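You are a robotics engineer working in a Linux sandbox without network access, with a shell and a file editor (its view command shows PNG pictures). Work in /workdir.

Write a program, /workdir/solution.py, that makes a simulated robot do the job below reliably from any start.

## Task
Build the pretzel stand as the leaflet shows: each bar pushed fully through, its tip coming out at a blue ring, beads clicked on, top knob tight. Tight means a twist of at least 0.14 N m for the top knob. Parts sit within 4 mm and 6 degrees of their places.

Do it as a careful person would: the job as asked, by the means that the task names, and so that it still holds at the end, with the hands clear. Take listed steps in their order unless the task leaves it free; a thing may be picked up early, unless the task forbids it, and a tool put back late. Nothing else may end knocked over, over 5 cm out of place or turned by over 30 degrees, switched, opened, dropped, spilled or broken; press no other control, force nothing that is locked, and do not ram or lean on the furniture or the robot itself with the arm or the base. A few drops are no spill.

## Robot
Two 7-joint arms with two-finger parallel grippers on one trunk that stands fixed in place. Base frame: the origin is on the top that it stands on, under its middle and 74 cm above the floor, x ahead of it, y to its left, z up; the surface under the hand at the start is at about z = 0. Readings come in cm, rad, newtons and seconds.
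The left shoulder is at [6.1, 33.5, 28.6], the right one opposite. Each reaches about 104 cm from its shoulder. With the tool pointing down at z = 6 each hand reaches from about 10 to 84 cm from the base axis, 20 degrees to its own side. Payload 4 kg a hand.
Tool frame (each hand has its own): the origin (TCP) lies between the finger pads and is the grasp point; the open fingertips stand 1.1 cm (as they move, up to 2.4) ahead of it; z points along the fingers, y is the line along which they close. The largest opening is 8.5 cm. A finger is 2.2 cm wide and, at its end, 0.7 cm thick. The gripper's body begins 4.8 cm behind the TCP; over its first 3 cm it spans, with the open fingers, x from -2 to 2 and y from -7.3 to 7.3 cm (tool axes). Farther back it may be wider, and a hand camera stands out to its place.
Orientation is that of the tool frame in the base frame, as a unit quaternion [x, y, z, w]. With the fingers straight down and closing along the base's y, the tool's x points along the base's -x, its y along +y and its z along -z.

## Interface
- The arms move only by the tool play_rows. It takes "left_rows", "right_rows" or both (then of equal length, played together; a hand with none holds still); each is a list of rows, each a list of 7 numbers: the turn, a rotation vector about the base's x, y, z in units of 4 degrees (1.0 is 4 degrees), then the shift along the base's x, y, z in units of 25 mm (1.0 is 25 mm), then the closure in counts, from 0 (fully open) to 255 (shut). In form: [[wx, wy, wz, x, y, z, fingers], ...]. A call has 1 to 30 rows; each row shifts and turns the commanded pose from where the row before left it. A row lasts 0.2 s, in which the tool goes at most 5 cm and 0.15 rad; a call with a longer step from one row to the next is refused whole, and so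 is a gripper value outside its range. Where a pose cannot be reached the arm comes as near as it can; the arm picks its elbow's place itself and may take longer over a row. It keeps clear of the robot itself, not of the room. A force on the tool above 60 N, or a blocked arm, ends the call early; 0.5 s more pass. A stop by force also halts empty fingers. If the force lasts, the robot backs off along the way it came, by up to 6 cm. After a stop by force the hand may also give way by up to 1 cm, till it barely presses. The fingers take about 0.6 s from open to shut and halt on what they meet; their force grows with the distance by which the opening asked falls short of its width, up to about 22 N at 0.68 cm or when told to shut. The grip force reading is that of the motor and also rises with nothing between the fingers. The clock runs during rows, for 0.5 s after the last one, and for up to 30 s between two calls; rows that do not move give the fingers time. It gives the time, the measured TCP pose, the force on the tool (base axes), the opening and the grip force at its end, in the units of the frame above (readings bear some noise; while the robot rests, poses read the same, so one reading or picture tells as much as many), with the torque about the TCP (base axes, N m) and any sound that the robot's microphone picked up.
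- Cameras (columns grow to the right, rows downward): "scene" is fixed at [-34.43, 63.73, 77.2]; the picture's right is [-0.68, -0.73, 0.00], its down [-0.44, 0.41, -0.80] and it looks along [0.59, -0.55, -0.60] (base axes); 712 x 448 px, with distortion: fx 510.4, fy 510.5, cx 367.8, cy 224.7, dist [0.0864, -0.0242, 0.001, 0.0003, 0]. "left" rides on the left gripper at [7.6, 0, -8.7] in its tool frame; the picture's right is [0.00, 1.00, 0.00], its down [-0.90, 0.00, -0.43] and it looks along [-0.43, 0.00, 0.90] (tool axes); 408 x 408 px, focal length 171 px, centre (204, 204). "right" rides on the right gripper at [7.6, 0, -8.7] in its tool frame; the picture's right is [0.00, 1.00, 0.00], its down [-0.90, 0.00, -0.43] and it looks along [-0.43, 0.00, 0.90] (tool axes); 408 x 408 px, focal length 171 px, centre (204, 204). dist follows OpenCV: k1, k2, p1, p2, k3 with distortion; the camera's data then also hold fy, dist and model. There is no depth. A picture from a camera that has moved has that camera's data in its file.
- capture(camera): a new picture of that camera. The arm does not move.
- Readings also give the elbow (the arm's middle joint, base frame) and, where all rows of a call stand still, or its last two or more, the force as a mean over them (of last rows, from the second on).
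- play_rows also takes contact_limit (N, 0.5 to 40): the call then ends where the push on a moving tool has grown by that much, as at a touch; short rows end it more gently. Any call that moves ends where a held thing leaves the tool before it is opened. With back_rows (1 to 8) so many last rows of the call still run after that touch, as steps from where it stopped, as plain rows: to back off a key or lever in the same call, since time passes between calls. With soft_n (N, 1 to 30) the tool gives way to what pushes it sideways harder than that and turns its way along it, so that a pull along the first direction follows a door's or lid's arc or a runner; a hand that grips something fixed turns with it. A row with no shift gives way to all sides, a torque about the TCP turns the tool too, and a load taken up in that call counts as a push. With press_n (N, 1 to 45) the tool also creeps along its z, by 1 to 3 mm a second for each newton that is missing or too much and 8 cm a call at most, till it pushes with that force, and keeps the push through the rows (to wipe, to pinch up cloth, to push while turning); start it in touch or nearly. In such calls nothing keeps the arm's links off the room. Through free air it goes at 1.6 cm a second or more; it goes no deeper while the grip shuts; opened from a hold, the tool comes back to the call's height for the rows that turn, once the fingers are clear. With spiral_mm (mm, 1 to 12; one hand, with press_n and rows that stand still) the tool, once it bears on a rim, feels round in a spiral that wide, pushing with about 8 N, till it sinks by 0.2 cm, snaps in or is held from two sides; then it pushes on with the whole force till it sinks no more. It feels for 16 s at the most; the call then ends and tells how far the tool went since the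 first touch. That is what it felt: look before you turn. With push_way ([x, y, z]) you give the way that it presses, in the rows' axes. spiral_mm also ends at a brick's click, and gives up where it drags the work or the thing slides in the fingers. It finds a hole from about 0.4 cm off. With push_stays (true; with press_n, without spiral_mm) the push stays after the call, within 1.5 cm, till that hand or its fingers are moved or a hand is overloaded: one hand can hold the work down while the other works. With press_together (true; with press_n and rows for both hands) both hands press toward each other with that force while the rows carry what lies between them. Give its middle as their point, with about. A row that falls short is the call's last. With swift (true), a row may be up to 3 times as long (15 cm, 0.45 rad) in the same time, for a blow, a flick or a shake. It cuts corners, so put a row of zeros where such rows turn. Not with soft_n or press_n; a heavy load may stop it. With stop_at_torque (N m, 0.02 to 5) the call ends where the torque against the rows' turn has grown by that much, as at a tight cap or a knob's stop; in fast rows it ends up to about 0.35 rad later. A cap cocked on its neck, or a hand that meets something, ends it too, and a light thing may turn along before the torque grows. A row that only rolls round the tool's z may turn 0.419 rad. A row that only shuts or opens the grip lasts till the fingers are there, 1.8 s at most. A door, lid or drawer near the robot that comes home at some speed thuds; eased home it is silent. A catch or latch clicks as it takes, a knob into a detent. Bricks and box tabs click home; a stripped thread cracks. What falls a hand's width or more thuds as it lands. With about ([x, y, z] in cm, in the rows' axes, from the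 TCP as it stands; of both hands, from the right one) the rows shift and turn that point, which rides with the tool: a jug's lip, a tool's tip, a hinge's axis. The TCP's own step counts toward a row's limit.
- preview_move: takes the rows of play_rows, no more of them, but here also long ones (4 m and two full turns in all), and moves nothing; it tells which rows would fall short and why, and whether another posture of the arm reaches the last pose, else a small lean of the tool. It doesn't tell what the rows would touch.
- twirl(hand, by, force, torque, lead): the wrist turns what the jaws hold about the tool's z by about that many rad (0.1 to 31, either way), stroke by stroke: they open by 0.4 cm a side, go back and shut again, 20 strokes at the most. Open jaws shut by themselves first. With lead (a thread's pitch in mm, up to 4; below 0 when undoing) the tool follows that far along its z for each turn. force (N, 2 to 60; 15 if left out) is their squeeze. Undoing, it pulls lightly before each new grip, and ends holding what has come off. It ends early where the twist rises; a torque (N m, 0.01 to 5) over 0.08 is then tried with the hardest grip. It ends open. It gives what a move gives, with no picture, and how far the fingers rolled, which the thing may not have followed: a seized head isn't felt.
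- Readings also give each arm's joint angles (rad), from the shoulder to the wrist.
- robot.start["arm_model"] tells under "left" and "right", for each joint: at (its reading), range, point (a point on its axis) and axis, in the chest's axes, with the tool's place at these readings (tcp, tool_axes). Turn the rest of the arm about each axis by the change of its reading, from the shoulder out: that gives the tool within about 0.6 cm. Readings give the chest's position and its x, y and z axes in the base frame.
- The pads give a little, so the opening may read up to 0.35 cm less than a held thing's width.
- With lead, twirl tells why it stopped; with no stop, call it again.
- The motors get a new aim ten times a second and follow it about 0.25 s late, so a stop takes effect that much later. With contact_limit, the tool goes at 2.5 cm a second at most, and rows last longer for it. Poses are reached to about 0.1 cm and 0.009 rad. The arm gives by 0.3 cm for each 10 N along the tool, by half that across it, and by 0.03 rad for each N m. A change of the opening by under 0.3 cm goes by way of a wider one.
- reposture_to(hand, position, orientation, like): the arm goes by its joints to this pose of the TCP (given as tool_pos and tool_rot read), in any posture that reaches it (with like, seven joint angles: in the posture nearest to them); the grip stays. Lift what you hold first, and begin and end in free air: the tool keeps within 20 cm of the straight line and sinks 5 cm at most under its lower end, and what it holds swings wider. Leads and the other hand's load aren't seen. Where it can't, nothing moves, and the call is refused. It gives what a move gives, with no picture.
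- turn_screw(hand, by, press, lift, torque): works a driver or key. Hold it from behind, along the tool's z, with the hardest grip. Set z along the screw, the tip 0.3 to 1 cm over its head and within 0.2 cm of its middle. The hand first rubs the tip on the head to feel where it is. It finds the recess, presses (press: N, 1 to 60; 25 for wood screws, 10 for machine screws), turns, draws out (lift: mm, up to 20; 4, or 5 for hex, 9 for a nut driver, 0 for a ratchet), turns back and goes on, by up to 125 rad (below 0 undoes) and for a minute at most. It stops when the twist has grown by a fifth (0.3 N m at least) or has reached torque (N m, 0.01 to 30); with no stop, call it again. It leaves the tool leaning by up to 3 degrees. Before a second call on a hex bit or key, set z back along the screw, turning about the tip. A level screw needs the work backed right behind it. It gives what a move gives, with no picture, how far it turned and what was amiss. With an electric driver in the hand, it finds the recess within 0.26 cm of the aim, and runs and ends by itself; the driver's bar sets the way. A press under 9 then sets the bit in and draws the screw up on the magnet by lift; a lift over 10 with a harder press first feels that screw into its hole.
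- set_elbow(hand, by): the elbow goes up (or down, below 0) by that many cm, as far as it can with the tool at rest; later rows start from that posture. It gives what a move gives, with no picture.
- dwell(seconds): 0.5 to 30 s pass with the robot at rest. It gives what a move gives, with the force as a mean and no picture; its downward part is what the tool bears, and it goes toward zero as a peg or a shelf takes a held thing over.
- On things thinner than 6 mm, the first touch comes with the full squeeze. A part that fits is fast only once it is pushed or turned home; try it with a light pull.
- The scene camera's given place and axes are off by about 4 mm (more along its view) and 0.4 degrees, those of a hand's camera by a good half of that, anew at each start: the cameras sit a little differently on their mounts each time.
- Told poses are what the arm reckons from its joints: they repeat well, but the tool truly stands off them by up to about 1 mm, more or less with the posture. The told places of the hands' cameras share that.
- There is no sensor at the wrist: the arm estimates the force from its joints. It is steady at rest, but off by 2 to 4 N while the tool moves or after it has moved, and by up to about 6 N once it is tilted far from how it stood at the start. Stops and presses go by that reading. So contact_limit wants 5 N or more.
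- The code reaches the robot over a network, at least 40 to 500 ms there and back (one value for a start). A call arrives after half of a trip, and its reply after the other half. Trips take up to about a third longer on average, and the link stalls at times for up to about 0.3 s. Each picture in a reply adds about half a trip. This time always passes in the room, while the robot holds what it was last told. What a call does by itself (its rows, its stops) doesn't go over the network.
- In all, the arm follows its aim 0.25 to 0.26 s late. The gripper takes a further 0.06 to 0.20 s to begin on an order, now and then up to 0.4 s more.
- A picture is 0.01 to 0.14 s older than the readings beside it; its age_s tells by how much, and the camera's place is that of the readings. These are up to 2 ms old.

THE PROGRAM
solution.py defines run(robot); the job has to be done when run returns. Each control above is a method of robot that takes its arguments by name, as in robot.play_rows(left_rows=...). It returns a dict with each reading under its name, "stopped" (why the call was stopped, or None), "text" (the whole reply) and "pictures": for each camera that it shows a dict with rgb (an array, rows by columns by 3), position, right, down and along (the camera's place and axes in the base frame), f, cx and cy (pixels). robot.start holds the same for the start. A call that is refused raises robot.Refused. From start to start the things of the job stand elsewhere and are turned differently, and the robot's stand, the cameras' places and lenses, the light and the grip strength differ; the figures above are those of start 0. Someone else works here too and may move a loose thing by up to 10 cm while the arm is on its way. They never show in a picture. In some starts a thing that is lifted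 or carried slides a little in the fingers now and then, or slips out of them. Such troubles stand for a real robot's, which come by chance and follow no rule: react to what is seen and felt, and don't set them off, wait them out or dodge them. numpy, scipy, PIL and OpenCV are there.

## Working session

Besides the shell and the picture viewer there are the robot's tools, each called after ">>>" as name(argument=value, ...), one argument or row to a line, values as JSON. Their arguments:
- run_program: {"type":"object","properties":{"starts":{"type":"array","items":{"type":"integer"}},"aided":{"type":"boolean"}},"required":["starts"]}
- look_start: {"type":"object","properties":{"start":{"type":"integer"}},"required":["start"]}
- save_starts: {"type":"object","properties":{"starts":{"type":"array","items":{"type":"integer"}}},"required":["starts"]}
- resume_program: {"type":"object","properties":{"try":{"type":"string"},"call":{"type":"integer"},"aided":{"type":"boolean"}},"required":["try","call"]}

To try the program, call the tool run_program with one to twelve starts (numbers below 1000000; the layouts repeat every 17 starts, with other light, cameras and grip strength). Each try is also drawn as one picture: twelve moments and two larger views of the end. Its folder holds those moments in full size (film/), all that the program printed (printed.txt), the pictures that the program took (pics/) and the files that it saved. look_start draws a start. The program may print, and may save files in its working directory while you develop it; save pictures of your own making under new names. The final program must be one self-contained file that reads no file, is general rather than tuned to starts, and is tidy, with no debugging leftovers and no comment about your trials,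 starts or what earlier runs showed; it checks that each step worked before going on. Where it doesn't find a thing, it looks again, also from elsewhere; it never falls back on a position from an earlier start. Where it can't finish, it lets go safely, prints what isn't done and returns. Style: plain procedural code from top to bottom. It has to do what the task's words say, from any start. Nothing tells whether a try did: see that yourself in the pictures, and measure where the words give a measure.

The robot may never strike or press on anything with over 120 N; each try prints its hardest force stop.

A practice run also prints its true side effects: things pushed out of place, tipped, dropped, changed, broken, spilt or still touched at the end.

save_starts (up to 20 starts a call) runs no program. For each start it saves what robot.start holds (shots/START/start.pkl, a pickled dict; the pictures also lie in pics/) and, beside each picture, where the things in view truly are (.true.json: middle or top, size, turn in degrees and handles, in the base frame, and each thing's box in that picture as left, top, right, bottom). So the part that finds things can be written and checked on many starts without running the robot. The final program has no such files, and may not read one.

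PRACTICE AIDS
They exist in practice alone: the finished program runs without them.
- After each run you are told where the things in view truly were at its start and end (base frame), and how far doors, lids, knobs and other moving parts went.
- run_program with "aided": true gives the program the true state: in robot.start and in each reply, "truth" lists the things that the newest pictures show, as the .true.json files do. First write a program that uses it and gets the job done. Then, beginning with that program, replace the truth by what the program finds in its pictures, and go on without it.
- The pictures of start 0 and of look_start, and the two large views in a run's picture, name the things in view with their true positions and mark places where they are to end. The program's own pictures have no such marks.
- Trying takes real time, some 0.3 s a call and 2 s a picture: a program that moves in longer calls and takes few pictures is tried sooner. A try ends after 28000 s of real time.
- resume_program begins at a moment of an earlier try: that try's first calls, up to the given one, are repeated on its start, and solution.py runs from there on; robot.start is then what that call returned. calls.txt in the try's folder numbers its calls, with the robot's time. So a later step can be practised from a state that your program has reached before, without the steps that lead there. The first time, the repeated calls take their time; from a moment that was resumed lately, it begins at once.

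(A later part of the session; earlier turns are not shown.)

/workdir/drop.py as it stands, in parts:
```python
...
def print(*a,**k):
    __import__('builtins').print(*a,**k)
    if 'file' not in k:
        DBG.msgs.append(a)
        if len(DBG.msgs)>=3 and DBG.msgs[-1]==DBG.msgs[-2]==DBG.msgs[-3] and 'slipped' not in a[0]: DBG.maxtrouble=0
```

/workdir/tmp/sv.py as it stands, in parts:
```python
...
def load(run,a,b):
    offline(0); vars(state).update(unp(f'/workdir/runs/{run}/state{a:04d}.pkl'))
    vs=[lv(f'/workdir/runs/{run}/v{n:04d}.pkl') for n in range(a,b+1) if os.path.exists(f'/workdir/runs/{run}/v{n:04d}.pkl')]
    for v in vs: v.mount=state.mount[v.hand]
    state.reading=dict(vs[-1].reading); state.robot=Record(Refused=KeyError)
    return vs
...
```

>>> run_program(
  starts=[100,101,102,103,104,105],
)

```text
start 100: the program ran to its end; ended at 1298 s after 602 calls; force stops 0; side effects: none; picture: runs/036_start100/film.png
truly, at the start (base frame, cm): round foot middle [24.1, -7.0, 1.5], turned -157.0 degrees; square post middle [42.0, -18.8, 1.5], turned -91.0 degrees; hanging bar middle [16.6, 28.2, 2.0], turned 162.0 degrees; hanging bar middle [21.4, 26.6, 2.0], turned -18.0 degrees; hanging bar middle [26.4, 25.1, 2.0], turned -18.0 degrees; hanging bar middle [31.3, 23.5, 2.0], turned -18.0 degrees; end bead middle [23.5, -21.2, 1.1], turned -114.0 degrees; end bead middle [15.9, -23.8, 1.1], turned -90.0 degrees; end bead middle [16.7, -34.8, 1.1], turned -113.0 degrees; end bead middle [26.0, -35.7, 1.1], turned -64.0 degrees; top knob middle [35.4, -25.7, 1.8], turned -93.0 degrees; leaflet middle [55.8, 40.9, 13.3], turned -95.0 degrees
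truly, at the end (base frame, cm): round foot middle [36.9, 0.6, 1.5], turned -93.0 degrees; square post middle [36.9, 0.6, 14.9], turned 177.0 degrees; hanging bar middle [36.9, 1.3, 25.5], turned -176.0 degrees; hanging bar middle [36.2, 0.7, 21.5], turned 87.0 degrees; hanging bar middle [36.8, 0.0, 17.5], turned 177.0 degrees; hanging bar middle [37.5, 0.6, 13.5], turned -93.0 degrees; end bead middle [37.4, 10.6, 17.5], turned -3.0 degrees; end bead middle [36.4, -9.3, 25.6], turned -2.0 degrees; end bead middle [46.8, 0.1, 21.5], turned 87.0 degrees; end bead middle [26.9, 1.2, 13.5], turned -93.0 degrees; top knob middle [36.9, 0.6, 29.8], turned -55.0 degrees; leaflet middle [55.8, 40.9, 13.3], turned -95.0 degrees; bar rest middle [24.0, 26.3, 1.0], turned -108.0 degrees
The pretzel stand is built.

start 101: the program ran to its end; ended at 1455 s after 603 calls; force stops 0; side effects: none; picture: runs/036_start101/film.png
truly, at the start (base frame, cm): round foot middle [23.3, -11.3, 1.5], turned 21.0 degrees; square post middle [49.1, -21.1, 1.5], turned -105.0 degrees; hanging bar middle [23.2, 28.9, 2.0], turned 170.0 degrees; hanging bar middle [28.2, 28.0, 2.0], turned -10.0 degrees; hanging bar middle [33.4, 27.2, 2.0], turned -10.0 degrees; hanging bar middle [38.5, 26.3, 2.0], turned -10.0 degrees; end bead middle [37.3, -19.0, 1.1], turned 40.0 degrees; end bead middle [13.6, -29.4, 1.1], turned 151.0 degrees; end bead middle [20.3, -31.1, 1.1], turned 82.0 degrees; end bead middle [32.5, -51.2, 1.1], turned 173.0 degrees; top knob middle [31.5, -29.3, 1.8], turned 130.0 degrees; leaflet middle [59.5, 32.7, 13.3], turned -91.0 degrees; bar rest middle [30.9, 28.0, 1.0], turned -100.0 degrees
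truly, at the end (base frame, cm): round foot middle [35.2, 0.2, 1.5], turned 84.0 degrees; square post middle [35.1, 0.2, 14.9], turned 176.0 degrees; hanging bar middle [35.2, 0.9, 25.5], turned -180.0 degrees; hanging bar middle [34.6, 0.3, 21.5], turned 85.0 degrees; hanging bar middle [35.1, -0.4, 17.5], turned 176.0 degrees; hanging bar middle [35.7, 0.2, 13.5], turned -94.0 degrees; end bead middle [25.2, 0.9, 13.5], turned 86.0 degrees; end bead middle [45.2, -0.5, 21.5], turned -94.0 degrees; end bead middle [35.9, 10.2, 17.5], turned -4.0 degrees; top knob middle [35.1, 0.2, 29.8], turned 165.0 degrees; bar rest middle [31.0, 28.0, 1.0], turned -100.0 degrees; leaflet middle [59.5, 32.7, 13.3], turned -91.0 degrees
The pretzel stand is built.

start 102: the program ran to its end; ended at 1359 s after 604 calls; force stops 0; side effects: none; picture: runs/036_start102/film.png
truly, at the start (base frame, cm): round foot middle [17.7, -1.7, 1.5], turned -162.0 degrees; square post middle [47.1, -15.6, 1.5], turned -71.0 degrees; hanging bar middle [20.7, 25.3, 2.0], turned -177.0 degrees; hanging bar middle [25.7, 25.5, 2.0], turned 3.0 degrees; hanging bar middle [30.9, 25.8, 2.0], turned 3.0 degrees; hanging bar middle [36.1, 26.0, 2.0], turned 3.0 degrees; end bead middle [31.1, -10.7, 1.1], turned 108.0 degrees; end bead middle [20.5, -30.7, 1.1], turned 48.0 degrees; end bead middle [12.7, -24.9, 1.1], turned 81.0 degrees; end bead middle [14.6, -34.6, 1.1], turned -177.0 degrees; top knob middle [35.6, -31.7, 1.8], turned -75.0 degrees; bar rest middle [28.4, 26.1, 1.0], turned -87.0 degrees; leaflet middle [56.2, 36.7, 13.3], turned -91.0 degrees
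truly, at the end (base frame, cm): round foot middle [37.2, 0.8, 1.5], turned 177.0 degrees; square post middle [37.2, 0.8, 14.9], turned 179.0 degrees; hanging bar middle [37.2, 1.4, 25.5], turned -40.0 degrees; hanging bar middle [36.5, 0.8, 21.5], turned 88.0 degrees; hanging bar middle [37.2, 0.2, 17.5], turned 179.0 degrees; hanging bar middle [37.8, 0.8, 13.5], turned -92.0 degrees; end bead middle [27.2, 1.0, 13.5], turned -91.0 degrees; end bead middle [37.4, 10.8, 17.5], turned -1.0 degrees; end bead middle [37.0, -9.2, 25.5], turned 179.0 degrees; end bead middle [47.1, 0.6, 21.5], turned 88.0 degrees; top knob middle [37.2, 0.8, 29.8], turned -16.0 degrees; leaflet middle [56.2, 36.7, 13.3], turned -91.0 degrees; bar rest middle [28.4, 26.1, 1.0], turned -87.0 degrees
The pretzel stand is built.

start 103: the program ran to its end; ended at 1301 s after 611 calls; force stops 0; side effects: none; picture: runs/036_start103/film.png
truly, at the start (base frame, cm): round foot middle [24.3, -12.0, 1.5], turned -58.0 degrees; square post middle [43.0, -15.0, 1.5], turned -106.0 degrees; hanging bar middle [14.9, 27.7, 2.0], turned 174.0 degrees; hanging bar middle [19.9, 27.1, 2.0], turned -6.0 degrees; hanging bar middle [25.1, 26.6, 2.0], turned -6.0 degrees; hanging bar middle [30.3, 26.1, 2.0], turned -6.0 degrees; end bead middle [20.8, -37.2, 1.1], turned 89.0 degrees; end bead middle [34.7, -32.6, 1.1], turned 81.0 degrees; end bead middle [19.0, -48.6, 1.1], turned 61.0 degrees; end bead middle [43.8, -54.1, 1.1], turned -66.0 degrees; top knob middle [29.6, -29.4, 1.8], turned 84.0 degrees; leaflet middle [56.3, 24.6, 13.3], turned -84.0 degrees
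truly, at the end (base frame, cm): round foot middle [34.7, 0.4, 1.5], turned -5.0 degrees; square post middle [34.7, 0.4, 14.9], turned 176.0 degrees; hanging bar middle [34.8, 1.0, 25.5], turned -4.0 degrees; hanging bar middle [34.1, 0.5, 21.5], turned 86.0 degrees; hanging bar middle [34.7, -0.2, 17.5], turned 175.0 degrees; hanging bar middle [35.3, 0.4, 13.5], turned -94.0 degrees; end bead middle [44.7, -0.3, 21.5], turned -94.0 degrees; end bead middle [35.4, 10.4, 17.5], turned -4.0 degrees; end bead middle [34.0, -9.5, 25.5], turned 176.0 degrees; end bead middle [24.7, 1.2, 13.5], turned -94.0 degrees; top knob middle [34.7, 0.4, 29.8], turned -141.0 degrees; bar rest middle [22.6, 27.3, 1.0], turned -96.0 degrees; leaflet middle [56.3, 24.6, 13.3], turned -84.0 degrees
The pretzel stand is built.

start 104: the program ran to its end; ended at 1626 s after 644 calls; force stops 0; side effects: none; picture: runs/036_start104/film.png
truly, at the start (base frame, cm): round foot middle [20.3, 14.4, 1.5], turned 0.0 degrees; square post middle [42.9, 2.6, 1.5], turned -110.0 degrees; hanging bar middle [18.4, 37.1, 2.0], turned 174.0 degrees; hanging bar middle [23.4, 36.6, 2.0], turned -6.0 degrees; hanging bar middle [28.6, 36.0, 2.0], turned -6.0 degrees; hanging bar middle [33.7, 35.4, 2.0], turned -6.0 degrees; end bead middle [14.5, -5.7, 1.1], turned -14.0 degrees; end bead middle [21.5, -18.4, 1.1], turned 100.0 degrees; end bead middle [32.6, -17.5, 1.1], turned -66.0 degrees; end bead middle [16.4, -22.2, 1.1], turned 153.0 degrees; top knob middle [29.1, -6.5, 1.8], turned 60.0 degrees; leaflet middle [59.2, 48.2, 13.3], turned -83.0 degrees; bar rest middle [26.1, 36.7, 1.0], turned -96.0 degrees
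truly, at the end (base frame, cm): round foot middle [37.6, 2.5, 1.5], turned 88.0 degrees; square post middle [37.6, 2.5, 14.9], turned 180.0 degrees; hanging bar middle [37.6, 3.1, 25.5], turned -156.0 degrees; hanging bar middle [37.0, 2.5, 21.5], turned 89.0 degrees; hanging bar middle [37.6, 1.9, 17.5], turned 177.0 degrees; hanging bar middle [38.1, 2.5, 13.5], turned -90.0 degrees; end bead middle [37.7, 12.5, 17.5], turned -2.0 degrees; end bead middle [27.5, 2.6, 13.5], turned 90.0 degrees; end bead middle [47.6, 2.5, 21.5], turned -90.0 degrees; top knob middle [37.6, 2.5, 29.8], turned 50.0 degrees; bar rest middle [25.9, 36.7, 1.0], turned -96.0 degrees; leaflet middle [59.2, 48.2, 13.3], turned -83.0 degrees
Trouble: the knob is not where it was expected.
The pretzel stand is built.

start 105: the program ran to its end; ended at 1684 s after 712 calls; force stops 0; side effects: none; picture: runs/036_start105/film.png
truly, at the start (base frame, cm): round foot middle [16.1, -7.3, 1.5], turned 166.0 degrees; square post middle [43.5, -17.0, 1.5], turned -79.0 degrees; hanging bar middle [26.1, 24.9, 2.0], turned -172.0 degrees; hanging bar middle [31.1, 25.5, 2.0], turned 7.0 degrees; hanging bar middle [36.2, 26.2, 2.0], turned 7.0 degrees; hanging bar middle [41.4, 26.9, 2.0], turned 7.0 degrees; end bead middle [35.3, -12.6, 1.1], turned -44.0 degrees; end bead middle [33.1, -34.2, 1.1], turned -35.0 degrees; end bead middle [18.1, -30.4, 1.1], turned 19.0 degrees; end bead middle [38.3, -40.8, 1.1], turned 19.0 degrees; top knob middle [32.6, -23.8, 1.8], turned -135.0 degrees; bar rest middle [33.7, 26.3, 1.0], turned -83.0 degrees; leaflet middle [60.1, 33.0, 13.3], turned -94.0 degrees
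truly, at the end (base frame, cm): round foot middle [35.3, -0.2, 1.5], turned 180.0 degrees; square post middle [35.3, -0.2, 14.9], turned -179.0 degrees; hanging bar middle [35.3, 0.4, 25.5], turned -2.0 degrees; hanging bar middle [34.8, -0.2, 21.5], turned 91.0 degrees; hanging bar middle [35.3, -0.8, 17.5], turned -179.0 degrees; hanging bar middle [36.0, -0.2, 13.5], turned -89.0 degrees; end bead middle [35.0, 9.8, 17.5], turned -179.0 degrees; end bead middle [45.4, 0.1, 21.5], turned 91.0 degrees; end bead middle [25.3, -0.5, 13.5], turned -88.0 degrees; top knob middle [35.3, -0.2, 29.8], turned -94.0 degrees; bar rest middle [33.7, 26.3, 1.0], turned -83.0 degrees; leaflet middle [60.1, 33.0, 13.3], turned -94.0 degrees
Trouble: the bead slipped in the right hand.
The pretzel stand is built.
```

```bash
cd /workdir; ls runs/036_start101/ runs/036_start101/pics | tail -22; tail -30 runs/036_start101/calls.txt | cut -c1-160; grep -i "twirl" runs/036_start10*/calls.txt | cut -c1-260
```

```text
612_left.json
612_left.png
625_left.json
625_left.png
626_right.json
626_right.png
634_right.json
634_right.png
638_right.json
638_right.png
642_right.json
642_right.png
646_right.json
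646_right.png
651_right.json
651_right.png
655_right.json
655_right.png
659_right.json
659_right.png
661_right.json
661_right.png
574 1400.5 s capture
575 1402.8 s reposture_to
576 1404.4 s reposture_to
577 1406.0 s reposture_to
578 1406.4 s capture
579 1408.6 s reposture_to
580 1410.4 s reposture_to
581 1412.2 s reposture_to
582 1412.6 s capture
583 1414.6 s reposture_to
584 1415.8 s reposture_to
585 1416.9 s reposture_to
586 1417.3 s capture
587 1421.1 s reposture_to
588 1424.2 s reposture_to
589 1427.3 s reposture_to
590 1430.2 s reposture_to
591 1430.5 s capture
592 1432.4 s reposture_to
593 1434.5 s reposture_to
594 1435.8 s reposture_to
595 1436.2 s capture
596 1440.6 s reposture_to
597 1444.0 s reposture_to
598 1445.5 s reposture_to
599 1445.9 s capture
600 1447.8 s reposture_to
601 1448.2 s capture
602 1451.8 s reposture_to
603 1454.7 s reposture_to
runs/036_start100/calls.txt:559 1100.3 s twirl
runs/036_start100/calls.txt:560 1149.9 s twirl
runs/036_start100/calls.txt:561 1208.7 s twirl
runs/036_start100/calls.txt:562 1233.8 s twirl
runs/036_start101/calls.txt:559 1243.7 s twirl
runs/036_start101/calls.txt:560 1293.5 s twirl
runs/036_start101/calls.txt:561 1352.6 s twirl
runs/036_start101/calls.txt:562 1377.8 s twirl
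runs/036_start102/calls.txt:556 1131.8 s twirl
runs/036_start102/calls.txt:557 1181.7 s twirl
runs/036_start102/calls.txt:558 1240.6 s twirl
runs/036_start102/calls.txt:559 1265.8 s twirl
runs/036_start103/calls.txt:565 1082.1 s twirl
runs/036_start103/calls.txt:566 1144.7 s twirl
runs/036_start103/calls.txt:567 1207.7 s twirl
runs/036_start103/calls.txt:568 1233.2 s twirl
runs/036_start104/calls.txt:598 1389.0 s twirl
runs/036_start104/calls.txt:599 1438.5 s twirl
runs/036_start104/calls.txt:600 1498.0 s twirl
runs/036_start104/calls.txt:601 1523.2 s twirl
runs/036_start105/calls.txt:657 1435.5 s twirl
runs/036_start105/calls.txt:658 1485.2 s twirl
runs/036_start105/calls.txt:659 1544.3 s twirl
runs/036_start105/calls.txt:660 1569.6 s twirl
```

View /workdir/runs/036_start101/film.png

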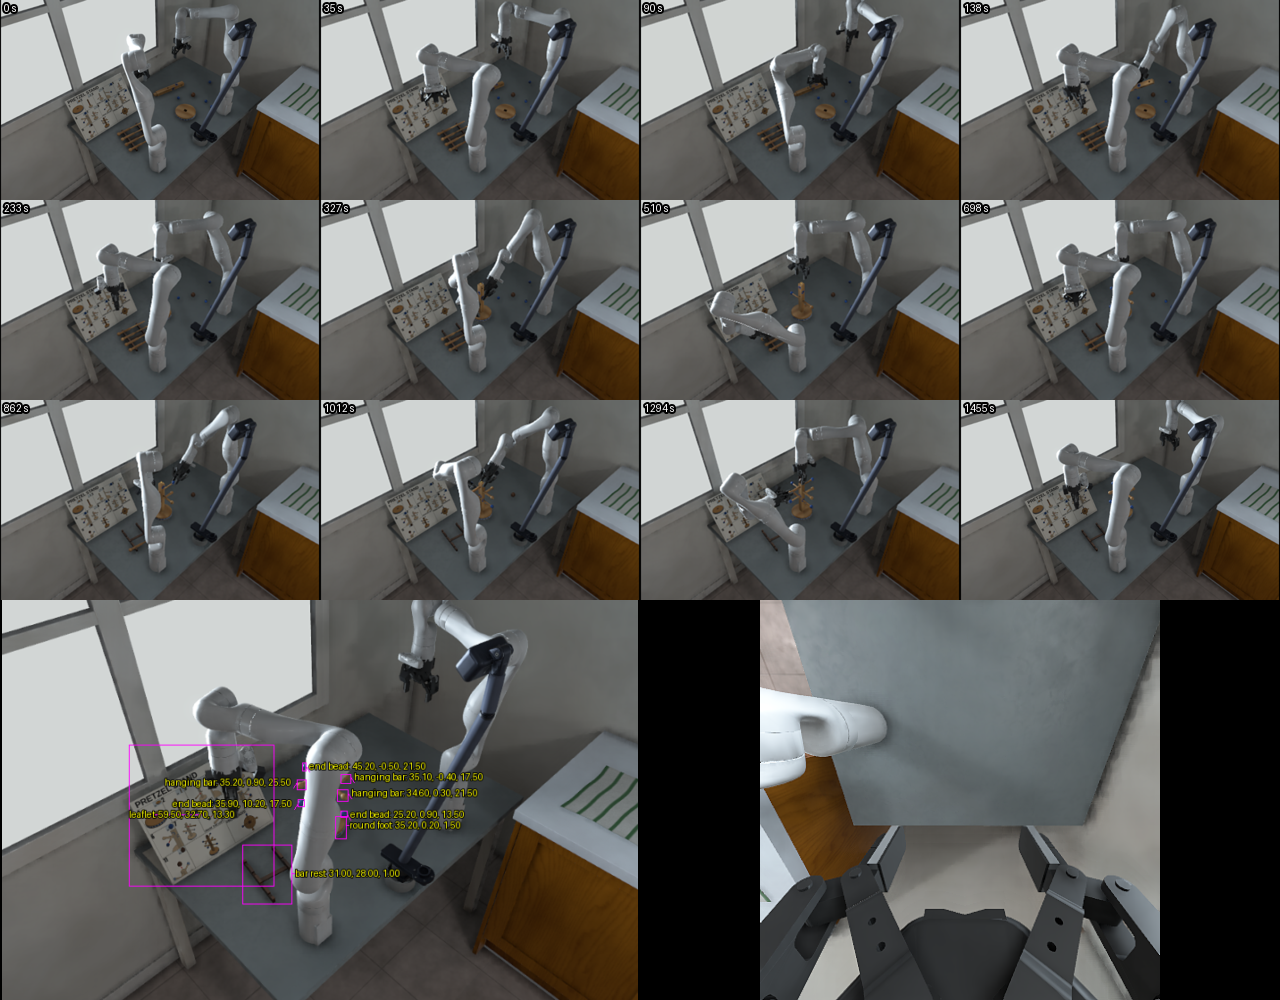

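```bash
cd /workdir && cat > tmp/last.py <<'E'
import cv2,glob,sys,numpy as np,json,os
ims=[]
for r in sys.argv[1:]:
    fs=sorted(glob.glob(f'/workdir/runs/{r}/pics/*_right.png'),key=lambda f:int(os.path.basename(f).split('_')[0]))
    for f in (fs[-2],fs[-1]):
        im=cv2.resize(cv2.imread(f)[:290],None,fx=1.3,fy=1.3,interpolation=cv2.INTER_CUBIC); cv2.putText(im,r[4:],(5,20),0,0.6,(0,0,255),2); ims.append(im)
ims=[np.vstack(ims[i:i+2]) for i in range(0,len(ims),2)]
while len(ims)%3: ims.append(0*ims[0])
cv2.imwrite('/workdir/tmp/a.png',np.vstack([np.hstack(ims[i:i+3]) for i in range(0,len(ims),3)]))
E
python3 tmp/last.py 036_start101 036_start104 036_start105; cat runs/036_start101/pics/661_right.json | head -c 900
```

```text
{"position": [20.45, -6.92, 37.75], "right": [-0.1897, 0.9819, -0.0017], "down": [0.4304, 0.0847, 0.8987], "along": [0.8824, 0.1697, -0.4387], "f": 171.3, "cx": 204.0, "cy": 204.0, "age_s": 0.026}
```

View /workdir/tmp/a.png

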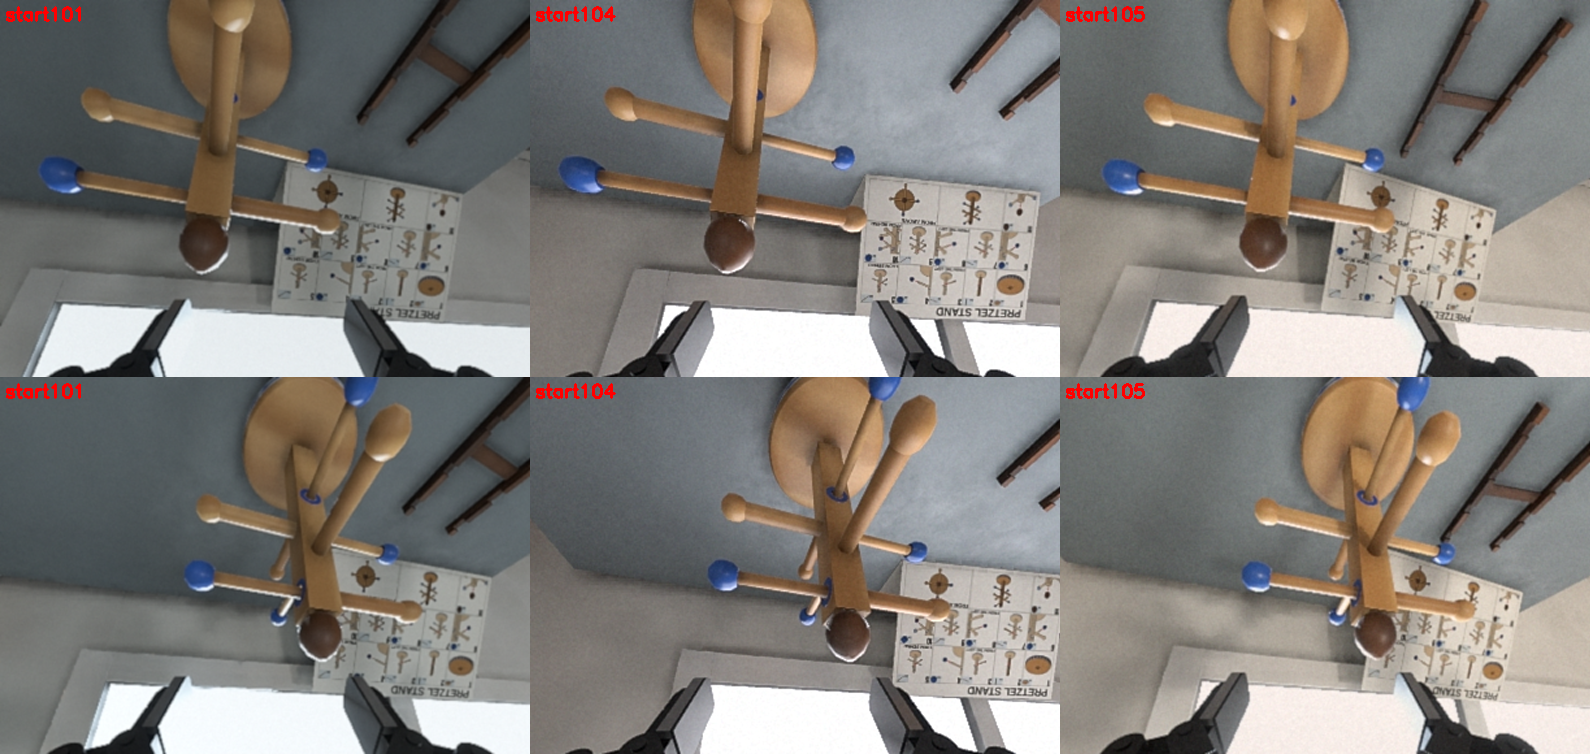

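>>> run_program(
  starts=[106,107,108,109,110,111],
)

```text
start 106: the program ran to its end; ended at 1607 s after 686 calls; force stops 0; side effects: none; picture: runs/037_start106/film.png
truly, at the start (base frame, cm): round foot middle [15.4, -18.3, 1.5], turned 178.0 degrees; square post middle [45.1, -30.6, 1.5], turned -102.0 degrees; hanging bar middle [21.3, 25.1, 2.0], turned -169.0 degrees; hanging bar middle [26.3, 26.0, 2.0], turned 11.0 degrees; hanging bar middle [31.4, 27.0, 2.0], turned 11.0 degrees; hanging bar middle [36.5, 28.0, 2.0], turned 11.0 degrees; end bead middle [30.0, -38.6, 1.1], turned 154.0 degrees; end bead middle [21.4, -37.6, 1.1], turned -159.0 degrees; end bead middle [31.9, -31.4, 1.1], turned -86.0 degrees; end bead middle [35.4, -48.4, 1.1], turned -169.0 degrees; top knob middle [30.7, -24.2, 1.8], turned 179.0 degrees; bar rest middle [28.8, 27.0, 1.0], turned -79.0 degrees; leaflet middle [56.9, 29.8, 13.3], turned -89.0 degrees
truly, at the end (base frame, cm): round foot middle [33.0, 0.6, 1.5], turned 180.0 degrees; square post middle [33.0, 0.6, 14.9], turned 180.0 degrees; hanging bar middle [33.0, 1.2, 25.5], turned -1.0 degrees; hanging bar middle [32.4, 0.6, 21.5], turned 90.0 degrees; hanging bar middle [33.0, 0.0, 17.5], turned 179.0 degrees; hanging bar middle [33.7, 0.6, 13.5], turned -90.0 degrees; end bead middle [43.0, 0.5, 21.5], turned -90.0 degrees; end bead middle [33.1, 10.7, 17.5], turned 0.0 degrees; end bead middle [23.1, 0.7, 13.5], turned 90.0 degrees; top knob middle [33.0, 0.6, 29.8], turned -122.0 degrees; bar rest middle [28.9, 27.0, 1.0], turned -79.0 degrees; leaflet middle [56.9, 29.8, 13.3], turned -89.0 degrees
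Trouble: the knob is not where it was expected.
The pretzel stand is built.

start 107: the program ran to its end; ended at 1359 s after 663 calls; force stops 0; side effects: none; picture: runs/037_start107/film.png
truly, at the start (base frame, cm): round foot middle [22.4, -11.7, 1.5], turned 149.0 degrees; square post middle [46.0, -24.0, 1.5], turned -96.0 degrees; hanging bar middle [20.0, 29.3, 2.0], turned 148.0 degrees; hanging bar middle [24.3, 26.6, 2.0], turned -32.0 degrees; hanging bar middle [28.7, 23.9, 2.0], turned -32.0 degrees; hanging bar middle [33.1, 21.1, 2.0], turned -32.0 degrees; end bead middle [22.4, -26.7, 1.1], turned -87.0 degrees; end bead middle [24.3, -31.8, 1.1], turned 175.0 degrees; end bead middle [34.2, -44.0, 1.1], turned -102.0 degrees; end bead middle [28.2, -39.0, 1.1], turned 149.0 degrees; top knob middle [38.2, -22.7, 1.8], turned -75.0 degrees; leaflet middle [57.6, 28.2, 13.3], turned -85.0 degrees; bar rest middle [26.8, 25.6, 1.0], turned -122.0 degrees
truly, at the end (base frame, cm): round foot middle [34.5, 0.3, 1.5], turned 179.0 degrees; square post middle [34.5, 0.3, 14.9], turned 179.0 degrees; hanging bar middle [34.5, 1.0, 25.5], turned 180.0 degrees; hanging bar middle [33.9, 0.3, 21.5], turned 88.0 degrees; hanging bar middle [34.5, -0.3, 17.5], turned 178.0 degrees; hanging bar middle [35.1, 0.3, 13.5], turned -92.0 degrees; end bead middle [44.5, 0.1, 21.5], turned -92.0 degrees; end bead middle [24.5, 0.6, 13.5], turned -91.0 degrees; end bead middle [34.7, 10.3, 17.5], turned -1.0 degrees; top knob middle [34.5, 0.3, 29.8], turned -38.0 degrees; bar rest middle [26.6, 25.7, 1.0], turned -122.0 degrees; leaflet middle [57.6, 28.2, 13.3], turned -85.0 degrees
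The pretzel stand is built.

start 108: the program ran to its end; ended at 1593 s after 686 calls; force stops 0; side effects: none; picture: runs/037_start108/film.png
truly, at the start (base frame, cm): round foot middle [43.5, 20.1, 1.5], turned -163.0 degrees; square post middle [43.9, -9.2, 1.5], turned -99.0 degrees; hanging bar middle [18.1, 41.5, 2.0], turned -172.0 degrees; hanging bar middle [23.1, 42.2, 2.0], turned 8.0 degrees; hanging bar middle [28.2, 42.9, 2.0], turned 8.0 degrees; hanging bar middle [33.4, 43.7, 2.0], turned 8.0 degrees; end bead middle [31.6, -15.7, 1.1], turned -120.0 degrees; end bead middle [16.9, -18.3, 1.1], turned 23.0 degrees; end bead middle [19.7, -29.3, 1.1], turned -74.0 degrees; end bead middle [36.2, -22.6, 1.1], turned -142.0 degrees; top knob middle [33.2, -5.7, 1.8], turned -105.0 degrees; leaflet middle [61.0, 52.3, 13.3], turned -88.0 degrees; bar rest middle [25.7, 43.0, 1.0], turned -82.0 degrees
truly, at the end (base frame, cm): round foot middle [37.0, 5.0, 1.5], turned -93.0 degrees; square post middle [37.0, 5.0, 14.9], turned 177.0 degrees; hanging bar middle [37.1, 5.7, 25.5], turned -177.0 degrees; hanging bar middle [36.5, 5.0, 21.5], turned 87.0 degrees; hanging bar middle [37.0, 4.3, 17.5], turned 177.0 degrees; hanging bar middle [37.6, 4.9, 13.5], turned -93.0 degrees; end bead middle [37.5, 14.9, 17.5], turned -3.0 degrees; end bead middle [47.1, 4.5, 21.5], turned 87.0 degrees; end bead middle [27.0, 5.5, 13.5], turned 87.0 degrees; top knob middle [37.0, 5.0, 29.8], turned -47.0 degrees; bar rest middle [25.4, 43.0, 1.0], turned -81.0 degrees
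The pretzel stand is built.

start 109: the program ran to its end; ended at 1340 s after 600 calls; force stops 0; side effects: none; picture: runs/037_start109/film.png
truly, at the start (base frame, cm): round foot middle [17.5, -5.0, 1.5], turned 9.0 degrees; square post middle [47.4, -14.4, 1.5], turned -88.0 degrees; hanging bar middle [21.7, 31.0, 2.0], turned 150.0 degrees; hanging bar middle [26.1, 28.5, 2.0], turned -30.0 degrees; hanging bar middle [30.6, 25.9, 2.0], turned -30.0 degrees; hanging bar middle [35.1, 23.3, 2.0], turned -30.0 degrees; end bead middle [17.0, -31.0, 1.1], turned 11.0 degrees; end bead middle [27.2, -36.0, 1.1], turned -84.0 degrees; end bead middle [16.9, -40.2, 1.1], turned -150.0 degrees; end bead middle [31.3, -37.7, 1.1], turned -86.0 degrees; top knob middle [32.9, -30.0, 1.8], turned 49.0 degrees; leaflet middle [56.7, 29.9, 13.3], turned -98.0 degrees
truly, at the end (base frame, cm): round foot middle [35.3, -3.8, 1.5], turned -3.0 degrees; square post middle [35.3, -3.8, 14.9], turned 179.0 degrees; hanging bar middle [35.3, -3.2, 25.5], turned 179.0 degrees; hanging bar middle [34.7, -3.8, 21.5], turned 88.0 degrees; hanging bar middle [35.3, -4.4, 17.5], turned 179.0 degrees; hanging bar middle [35.9, -3.8, 13.5], turned -92.0 degrees; end bead middle [45.3, -4.0, 21.5], turned -92.0 degrees; end bead middle [35.5, 6.2, 17.5], turned 179.0 degrees; end bead middle [25.3, -3.6, 13.5], turned -91.0 degrees; top knob middle [35.3, -3.8, 29.8], turned 88.0 degrees; bar rest middle [28.5, 27.6, 1.0], turned -120.0 degrees; leaflet middle [56.7, 29.9, 13.3], turned -98.0 degrees
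The pretzel stand is built.

start 110: the program ran to its end; ended at 1698 s after 792 calls; force stops 0; side effects: none; picture: runs/037_start110/film.png
truly, at the start (base frame, cm): round foot middle [24.4, -12.2, 1.5], turned 25.0 degrees; square post middle [42.8, -21.9, 1.5], turned -68.0 degrees; hanging bar middle [19.2, 18.1, 2.0], turned -157.0 degrees; hanging bar middle [23.8, 20.1, 2.0], turned 23.0 degrees; hanging bar middle [28.6, 22.2, 2.0], turned 23.0 degrees; hanging bar middle [33.4, 24.3, 2.0], turned 23.0 degrees; end bead middle [21.8, -32.5, 1.1], turned 150.0 degrees; end bead middle [22.1, -42.6, 1.1], turned 108.0 degrees; end bead middle [27.7, -36.7, 1.1], turned -13.0 degrees; end bead middle [32.3, -58.5, 1.1], turned 122.0 degrees; top knob middle [34.1, -43.3, 1.8], turned -165.0 degrees; leaflet middle [57.5, 28.1, 13.3], turned -91.0 degrees
truly, at the end (base frame, cm): round foot middle [33.6, 0.3, 1.5], turned 89.0 degrees; square post middle [33.6, 0.3, 14.9], turned 178.0 degrees; hanging bar middle [33.6, 0.9, 25.5], turned 179.0 degrees; hanging bar middle [33.0, 0.3, 21.5], turned 88.0 degrees; hanging bar middle [33.6, -0.3, 17.5], turned 178.0 degrees; hanging bar middle [34.2, 0.3, 13.5], turned -92.0 degrees; end bead middle [43.6, 0.0, 21.5], turned -92.0 degrees; end bead middle [33.9, 10.3, 17.5], turned 178.0 degrees; end bead middle [23.6, 0.6, 13.5], turned 88.0 degrees; top knob middle [33.6, 0.3, 29.8], turned -128.0 degrees; leaflet middle [57.5, 28.1, 13.3], turned -91.0 degrees; bar rest middle [26.1, 21.6, 1.0], turned -67.0 degrees
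Trouble: the bead slipped in the right hand.
The pretzel stand is built.

start 111: the program ran to its end; ended at 1617 s after 680 calls; force stops 0; side effects: none; picture: runs/037_start111/film.png
truly, at the start (base frame, cm): round foot middle [17.5, -6.2, 1.5], turned -47.0 degrees; square post middle [43.9, -15.3, 1.5], turned -90.0 degrees; hanging bar middle [23.9, 22.0, 2.0], turned -153.0 degrees; hanging bar middle [28.4, 24.3, 2.0], turned 27.0 degrees; hanging bar middle [33.0, 26.7, 2.0], turned 27.0 degrees; hanging bar middle [37.6, 29.1, 2.0], turned 27.0 degrees; end bead middle [18.8, -21.8, 1.1], turned 95.0 degrees; end bead middle [36.4, -28.1, 1.1], turned -68.0 degrees; end bead middle [35.1, -36.0, 1.1], turned -93.0 degrees; end bead middle [34.5, -48.6, 1.1], turned 88.0 degrees; top knob middle [29.2, -27.3, 1.8], turned 166.0 degrees; leaflet middle [59.4, 28.6, 13.3], turned -89.0 degrees; bar rest middle [30.5, 25.9, 1.0], turned -63.0 degrees
truly, at the end (base frame, cm): round foot middle [35.3, -0.1, 1.5], turned -6.0 degrees; square post middle [35.3, -0.1, 14.9], turned 176.0 degrees; hanging bar middle [35.4, 0.6, 25.5], turned -6.0 degrees; hanging bar middle [34.6, 0.0, 21.5], turned -92.0 degrees; hanging bar middle [35.2, -0.7, 17.5], turned 176.0 degrees; hanging bar middle [35.9, -0.1, 13.5], turned -95.0 degrees; end bead middle [34.6, -9.9, 25.5], turned 176.0 degrees; end bead middle [25.3, 0.7, 13.5], turned -94.0 degrees; end bead middle [36.0, 9.9, 17.5], turned 176.0 degrees; end bead middle [45.2, -0.7, 21.6], turned -94.0 degrees; top knob middle [35.3, -0.1, 29.8], turned -138.0 degrees; bar rest middle [30.0, 25.7, 1.0], turned -69.0 degrees; leaflet middle [59.4, 28.6, 13.3], turned -89.0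 degrees
Trouble: the left hand did not get hold of its part.
The pretzel stand is built.
```

```bash
cd /workdir; python3 - <<'E'
import cv2,glob,sys,numpy as np,json,os
ims=[]
for s in range(106,112):
    r=f'037_start{s}'
    f=sorted(glob.glob(f'/workdir/runs/{r}/pics/*_right.png'),key=lambda f:int(os.path.basename(f).split('_')[0]))[-1]
    im=cv2.resize(cv2.imread(f)[:290],None,fx=1.2,fy=1.2,interpolation=cv2.INTER_CUBIC); cv2.putText(im,r[4:],(5,20),0,0.6,(0,0,255),2); ims.append(im)
cv2.imwrite('/workdir/tmp/a.png',np.vstack([np.hstack(ims[i:i+3]) for i in range(0,len(ims),3)]))
E
cat > tmp/when.py <<'E'
# where the surveys (10 pictures with wrist rolls) begin in a tidy run
import sys,glob,os,json
for r in sys.argv[1:]:
    fs=sorted(glob.glob(f'/workdir/runs/{r}/pics/*.json'),key=lambda f:int(os.path.basename(f).split('_')[0]))
    fs=[f for f in fs if 'true' not in f and 'scene' not in f]
    P=[(os.path.basename(f)[:-5],json.load(open(f))['position']) for f in fs]
    print(r,[(P[i-2][0],P[i-1][0],P[i-1][1],P[i][0]) for i in range(6,len(P)) if abs(P[i][1][2]-48.7)<0.3 and abs(P[i-1][1][2]-48.7)>0.3])
E
python3 tmp/when.py 036_start104 036_start105 037_start106 037_start110 037_start111
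```

```text
036_start104 [('569_right', '577_right', [32.76, -13.14, 17.41], '586_left')]
036_start105 [('286_left', '314_right', [40.05, -16.56, 18.41], '328_left')]
037_start106 [('575_right', '581_right', [36.69, -29.2, 17.38], '587_left')]
037_start110 [('581_right', '587_right', [23.21, -31.91, 20.13], '596_left')]
037_start111 [('471_right', '489_left', [28.7, 34.39, 15.99], '506_left')]
```

View /workdir/tmp/a.png

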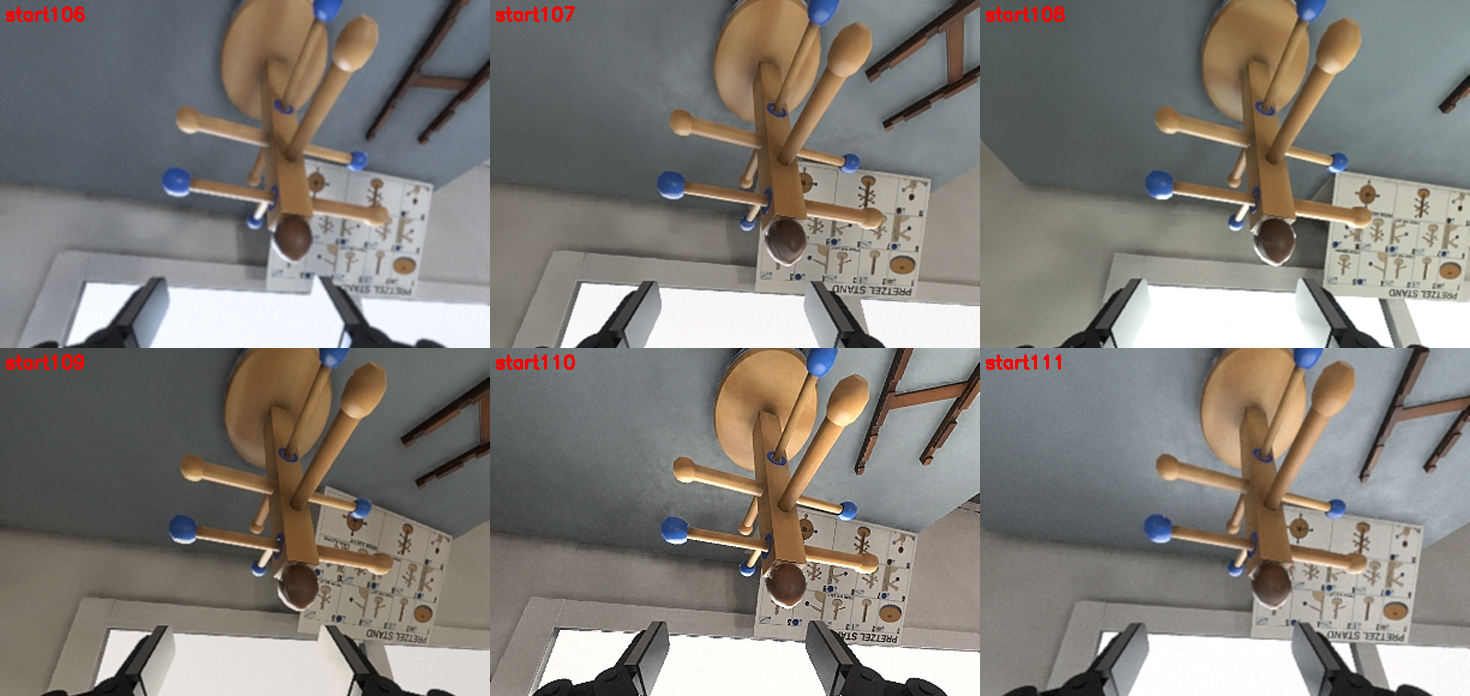

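```bash
cd /workdir && python3 - <<'E'
import cv2,glob,sys,numpy as np,json,os
rows=[]
for r,names in (('036_start104',['577_right']),('037_start106',['581_right']),('037_start111',['489_left']),('037_start110',['587_right']),('036_start105',['314_right'])):
    fs=sorted([f for f in glob.glob(f'/workdir/runs/{r}/pics/*.png') if 'scene' not in f],key=lambda f:int(os.path.basename(f).split('_')[0]))
    i=[os.path.basename(f)[:-4] for f in fs].index(names[0]); print(r,[os.path.basename(f)[:-4] for f in fs[i-2:i+14]])
    ims=[]
    for f in [fs[i],fs[i+1],fs[i+3],fs[i+6],fs[i+8]]:
        im=cv2.resize(cv2.imread(f)[:320],None,fx=0.8,fy=0.8,interpolation=cv2.INTER_AREA); cv2.putText(im,r[9:]+' '+os.path.basename(f)[:-4],(5,20),0,0.6,(0,0,255),2); ims.append(im)
    rows.append(np.hstack(ims))
cv2.imwrite('/workdir/tmp/a.png',np.vstack(rows[:3]))
E
awk '$1>=435 && $1<=470' runs/037_start111/calls.txt | tr '\n' ';'
```

```text
036_start104 ['567_right', '569_right', '577_right', '586_left', '588_left', '590_left', '592_left', '594_left', '599_right', '602_right', '604_right', '606_right', '608_right', '617_right', '621_right', '627_right']
037_start106 ['573_right', '575_right', '581_right', '587_left', '589_left', '591_left', '593_left', '595_left', '599_right', '601_right', '603_right', '605_right', '607_right', '614_right', '616_right', '620_right']
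037_start111 ['469_right', '471_right', '489_left', '506_left', '508_left', '510_left', '512_left', '514_left', '518_right', '520_right', '522_right', '524_right', '526_right', '534_left', '542_left', '544_left']
037_start110 ['562_left', '581_right', '587_right', '596_left', '598_left', '600_left', '602_left', '604_left', '608_right', '610_right', '612_right', '614_right', '616_right', '623_right', '628_right', '633_right']
036_start105 ['274_right', '286_left', '314_right', '328_left', '330_left', '332_left', '334_left', '336_left', '340_right', '342_right', '344_right', '346_right', '348_right', '353_right', '381_right', '387_right']
435 907.2 s reposture_to;436 910.7 s reposture_to;437 914.2 s reposture_to;438 917.7 s reposture_to;439 917.9 s capture;440 920.5 s play_rows;441 922.2 s play_rows;442 923.2 s play_rows;443 924.2 s play_rows;444 925.2 s play_rows;445 956.4 s play_rows;446 958.0 s play_rows;447 961.2 s play_rows;448 962.4 s play_rows;449 965.7 s reposture_to;450 967.7 s reposture_to;451 970.0 s reposture_to;452 972.2 s reposture_to;453 974.5 s reposture_to;454 974.8 s capture;455 977.1 s play_rows;456 977.4 s capture;457 979.7 s play_rows;458 980.0 s capture;459 982.3 s play_rows;460 982.5 s capture;461 985.0 s play_rows;462 985.3 s capture;463 989.4 s reposture_to;464 994.3 s reposture_to;465 998.1 s reposture_to;466 998.4 s capture;467 1000.7 s play_rows;468 1001.0 s capture;469 1003.3 s play_rows;470 1003.6 s capture;
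```

View /workdir/tmp/a.png

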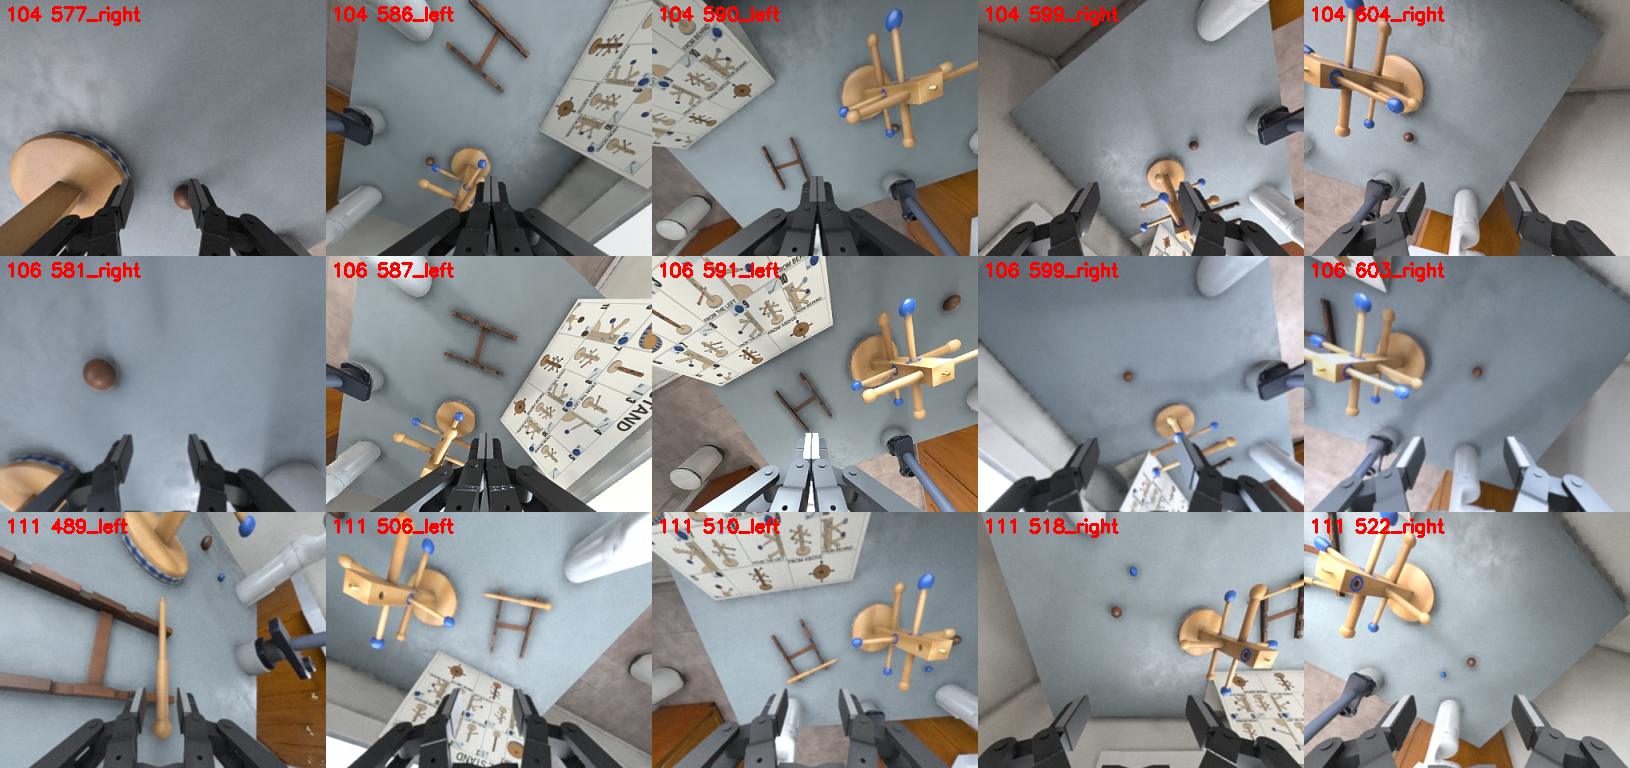

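```bash
cd /workdir && python3 - <<'E'
import glob
for r in sorted(glob.glob('runs/03[67]_start*')):
    L=[l.split() for l in open(r+'/calls.txt') if l[0].isdigit()]
    print(r[5:],[(b[0],round(float(b[1])-float(a[1])),b[3][:4]) for a,b in zip(L,L[1:]) if float(b[1])-float(a[1])>14 and b[3]!='twirl'])
import cv2,numpy as np,os
r='037_start111'
fs=sorted([f for f in glob.glob(f'/workdir/runs/{r}/pics/*_left.png')],key=lambda f:int(os.path.basename(f).split('_')[0]))
N=[os.path.basename(f)[:-4] for f in fs]; print(N)
i=N.index('489_left'); j=N.index('534_left')
ims=[]
for f in [fs[i],fs[j],fs[j+1]]:
    im=cv2.resize(cv2.imread(f)[:320],None,fx=1.3,fy=1.3,interpolation=cv2.INTER_CUBIC); cv2.putText(im,os.path.basename(f)[:-4],(5,20),0,0.6,(0,0,255),2); ims.append(im)
cv2.imwrite('/workdir/tmp/a.png',np.hstack(ims))
E
head -3 runs/037_start111/calls.txt; cat runs/037_start111/printed.txt
```

```text
036_start100 []
036_start101 []
036_start102 []
036_start103 []
036_start104 [('551', 15, 'repo')]
036_start105 [('304', 25, 'play')]
037_start106 [('27', 20, 'repo'), ('52', 22, 'repo')]
037_start107 [('28', 20, 'repo'), ('53', 22, 'repo')]
037_start108 [('28', 20, 'repo'), ('51', 21, 'repo')]
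037_start109 [('29', 21, 'repo'), ('54', 22, 'repo')]
037_start110 [('28', 20, 'repo'), ('53', 21, 'repo'), ('565', 17, 'repo')]
037_start111 [('28', 21, 'repo'), ('53', 21, 'repo'), ('445', 31, 'play'), ('475', 24, 'play')]
['000_left', '003_left', '010_left', '012_left', '015_left', '017_left', '020_left', '057_left', '059_left', '061_left', '064_left', '066_left', '095_left', '097_left', '104_left', '108_left', '113_left', '145_left', '151_left', '161_left', '164_left', '173_left', '250_left', '256_left', '262_left', '265_left', '278_left', '352_left', '357_left', '363_left', '373_left', '382_left', '391_left', '397_left', '413_left', '489_left', '506_left', '508_left', '510_left', '512_left', '514_left', '534_left', '542_left', '544_left', '552_left', '559_left', '565_left', '568_left', '578_left', '672_left', '682_left', '686_left', '696_left']
1 1.7 s play_rows
2 3.7 s play_rows
3 4.0 s capture
Trouble: the left hand did not get hold of its part.
The pretzel stand is built.
```

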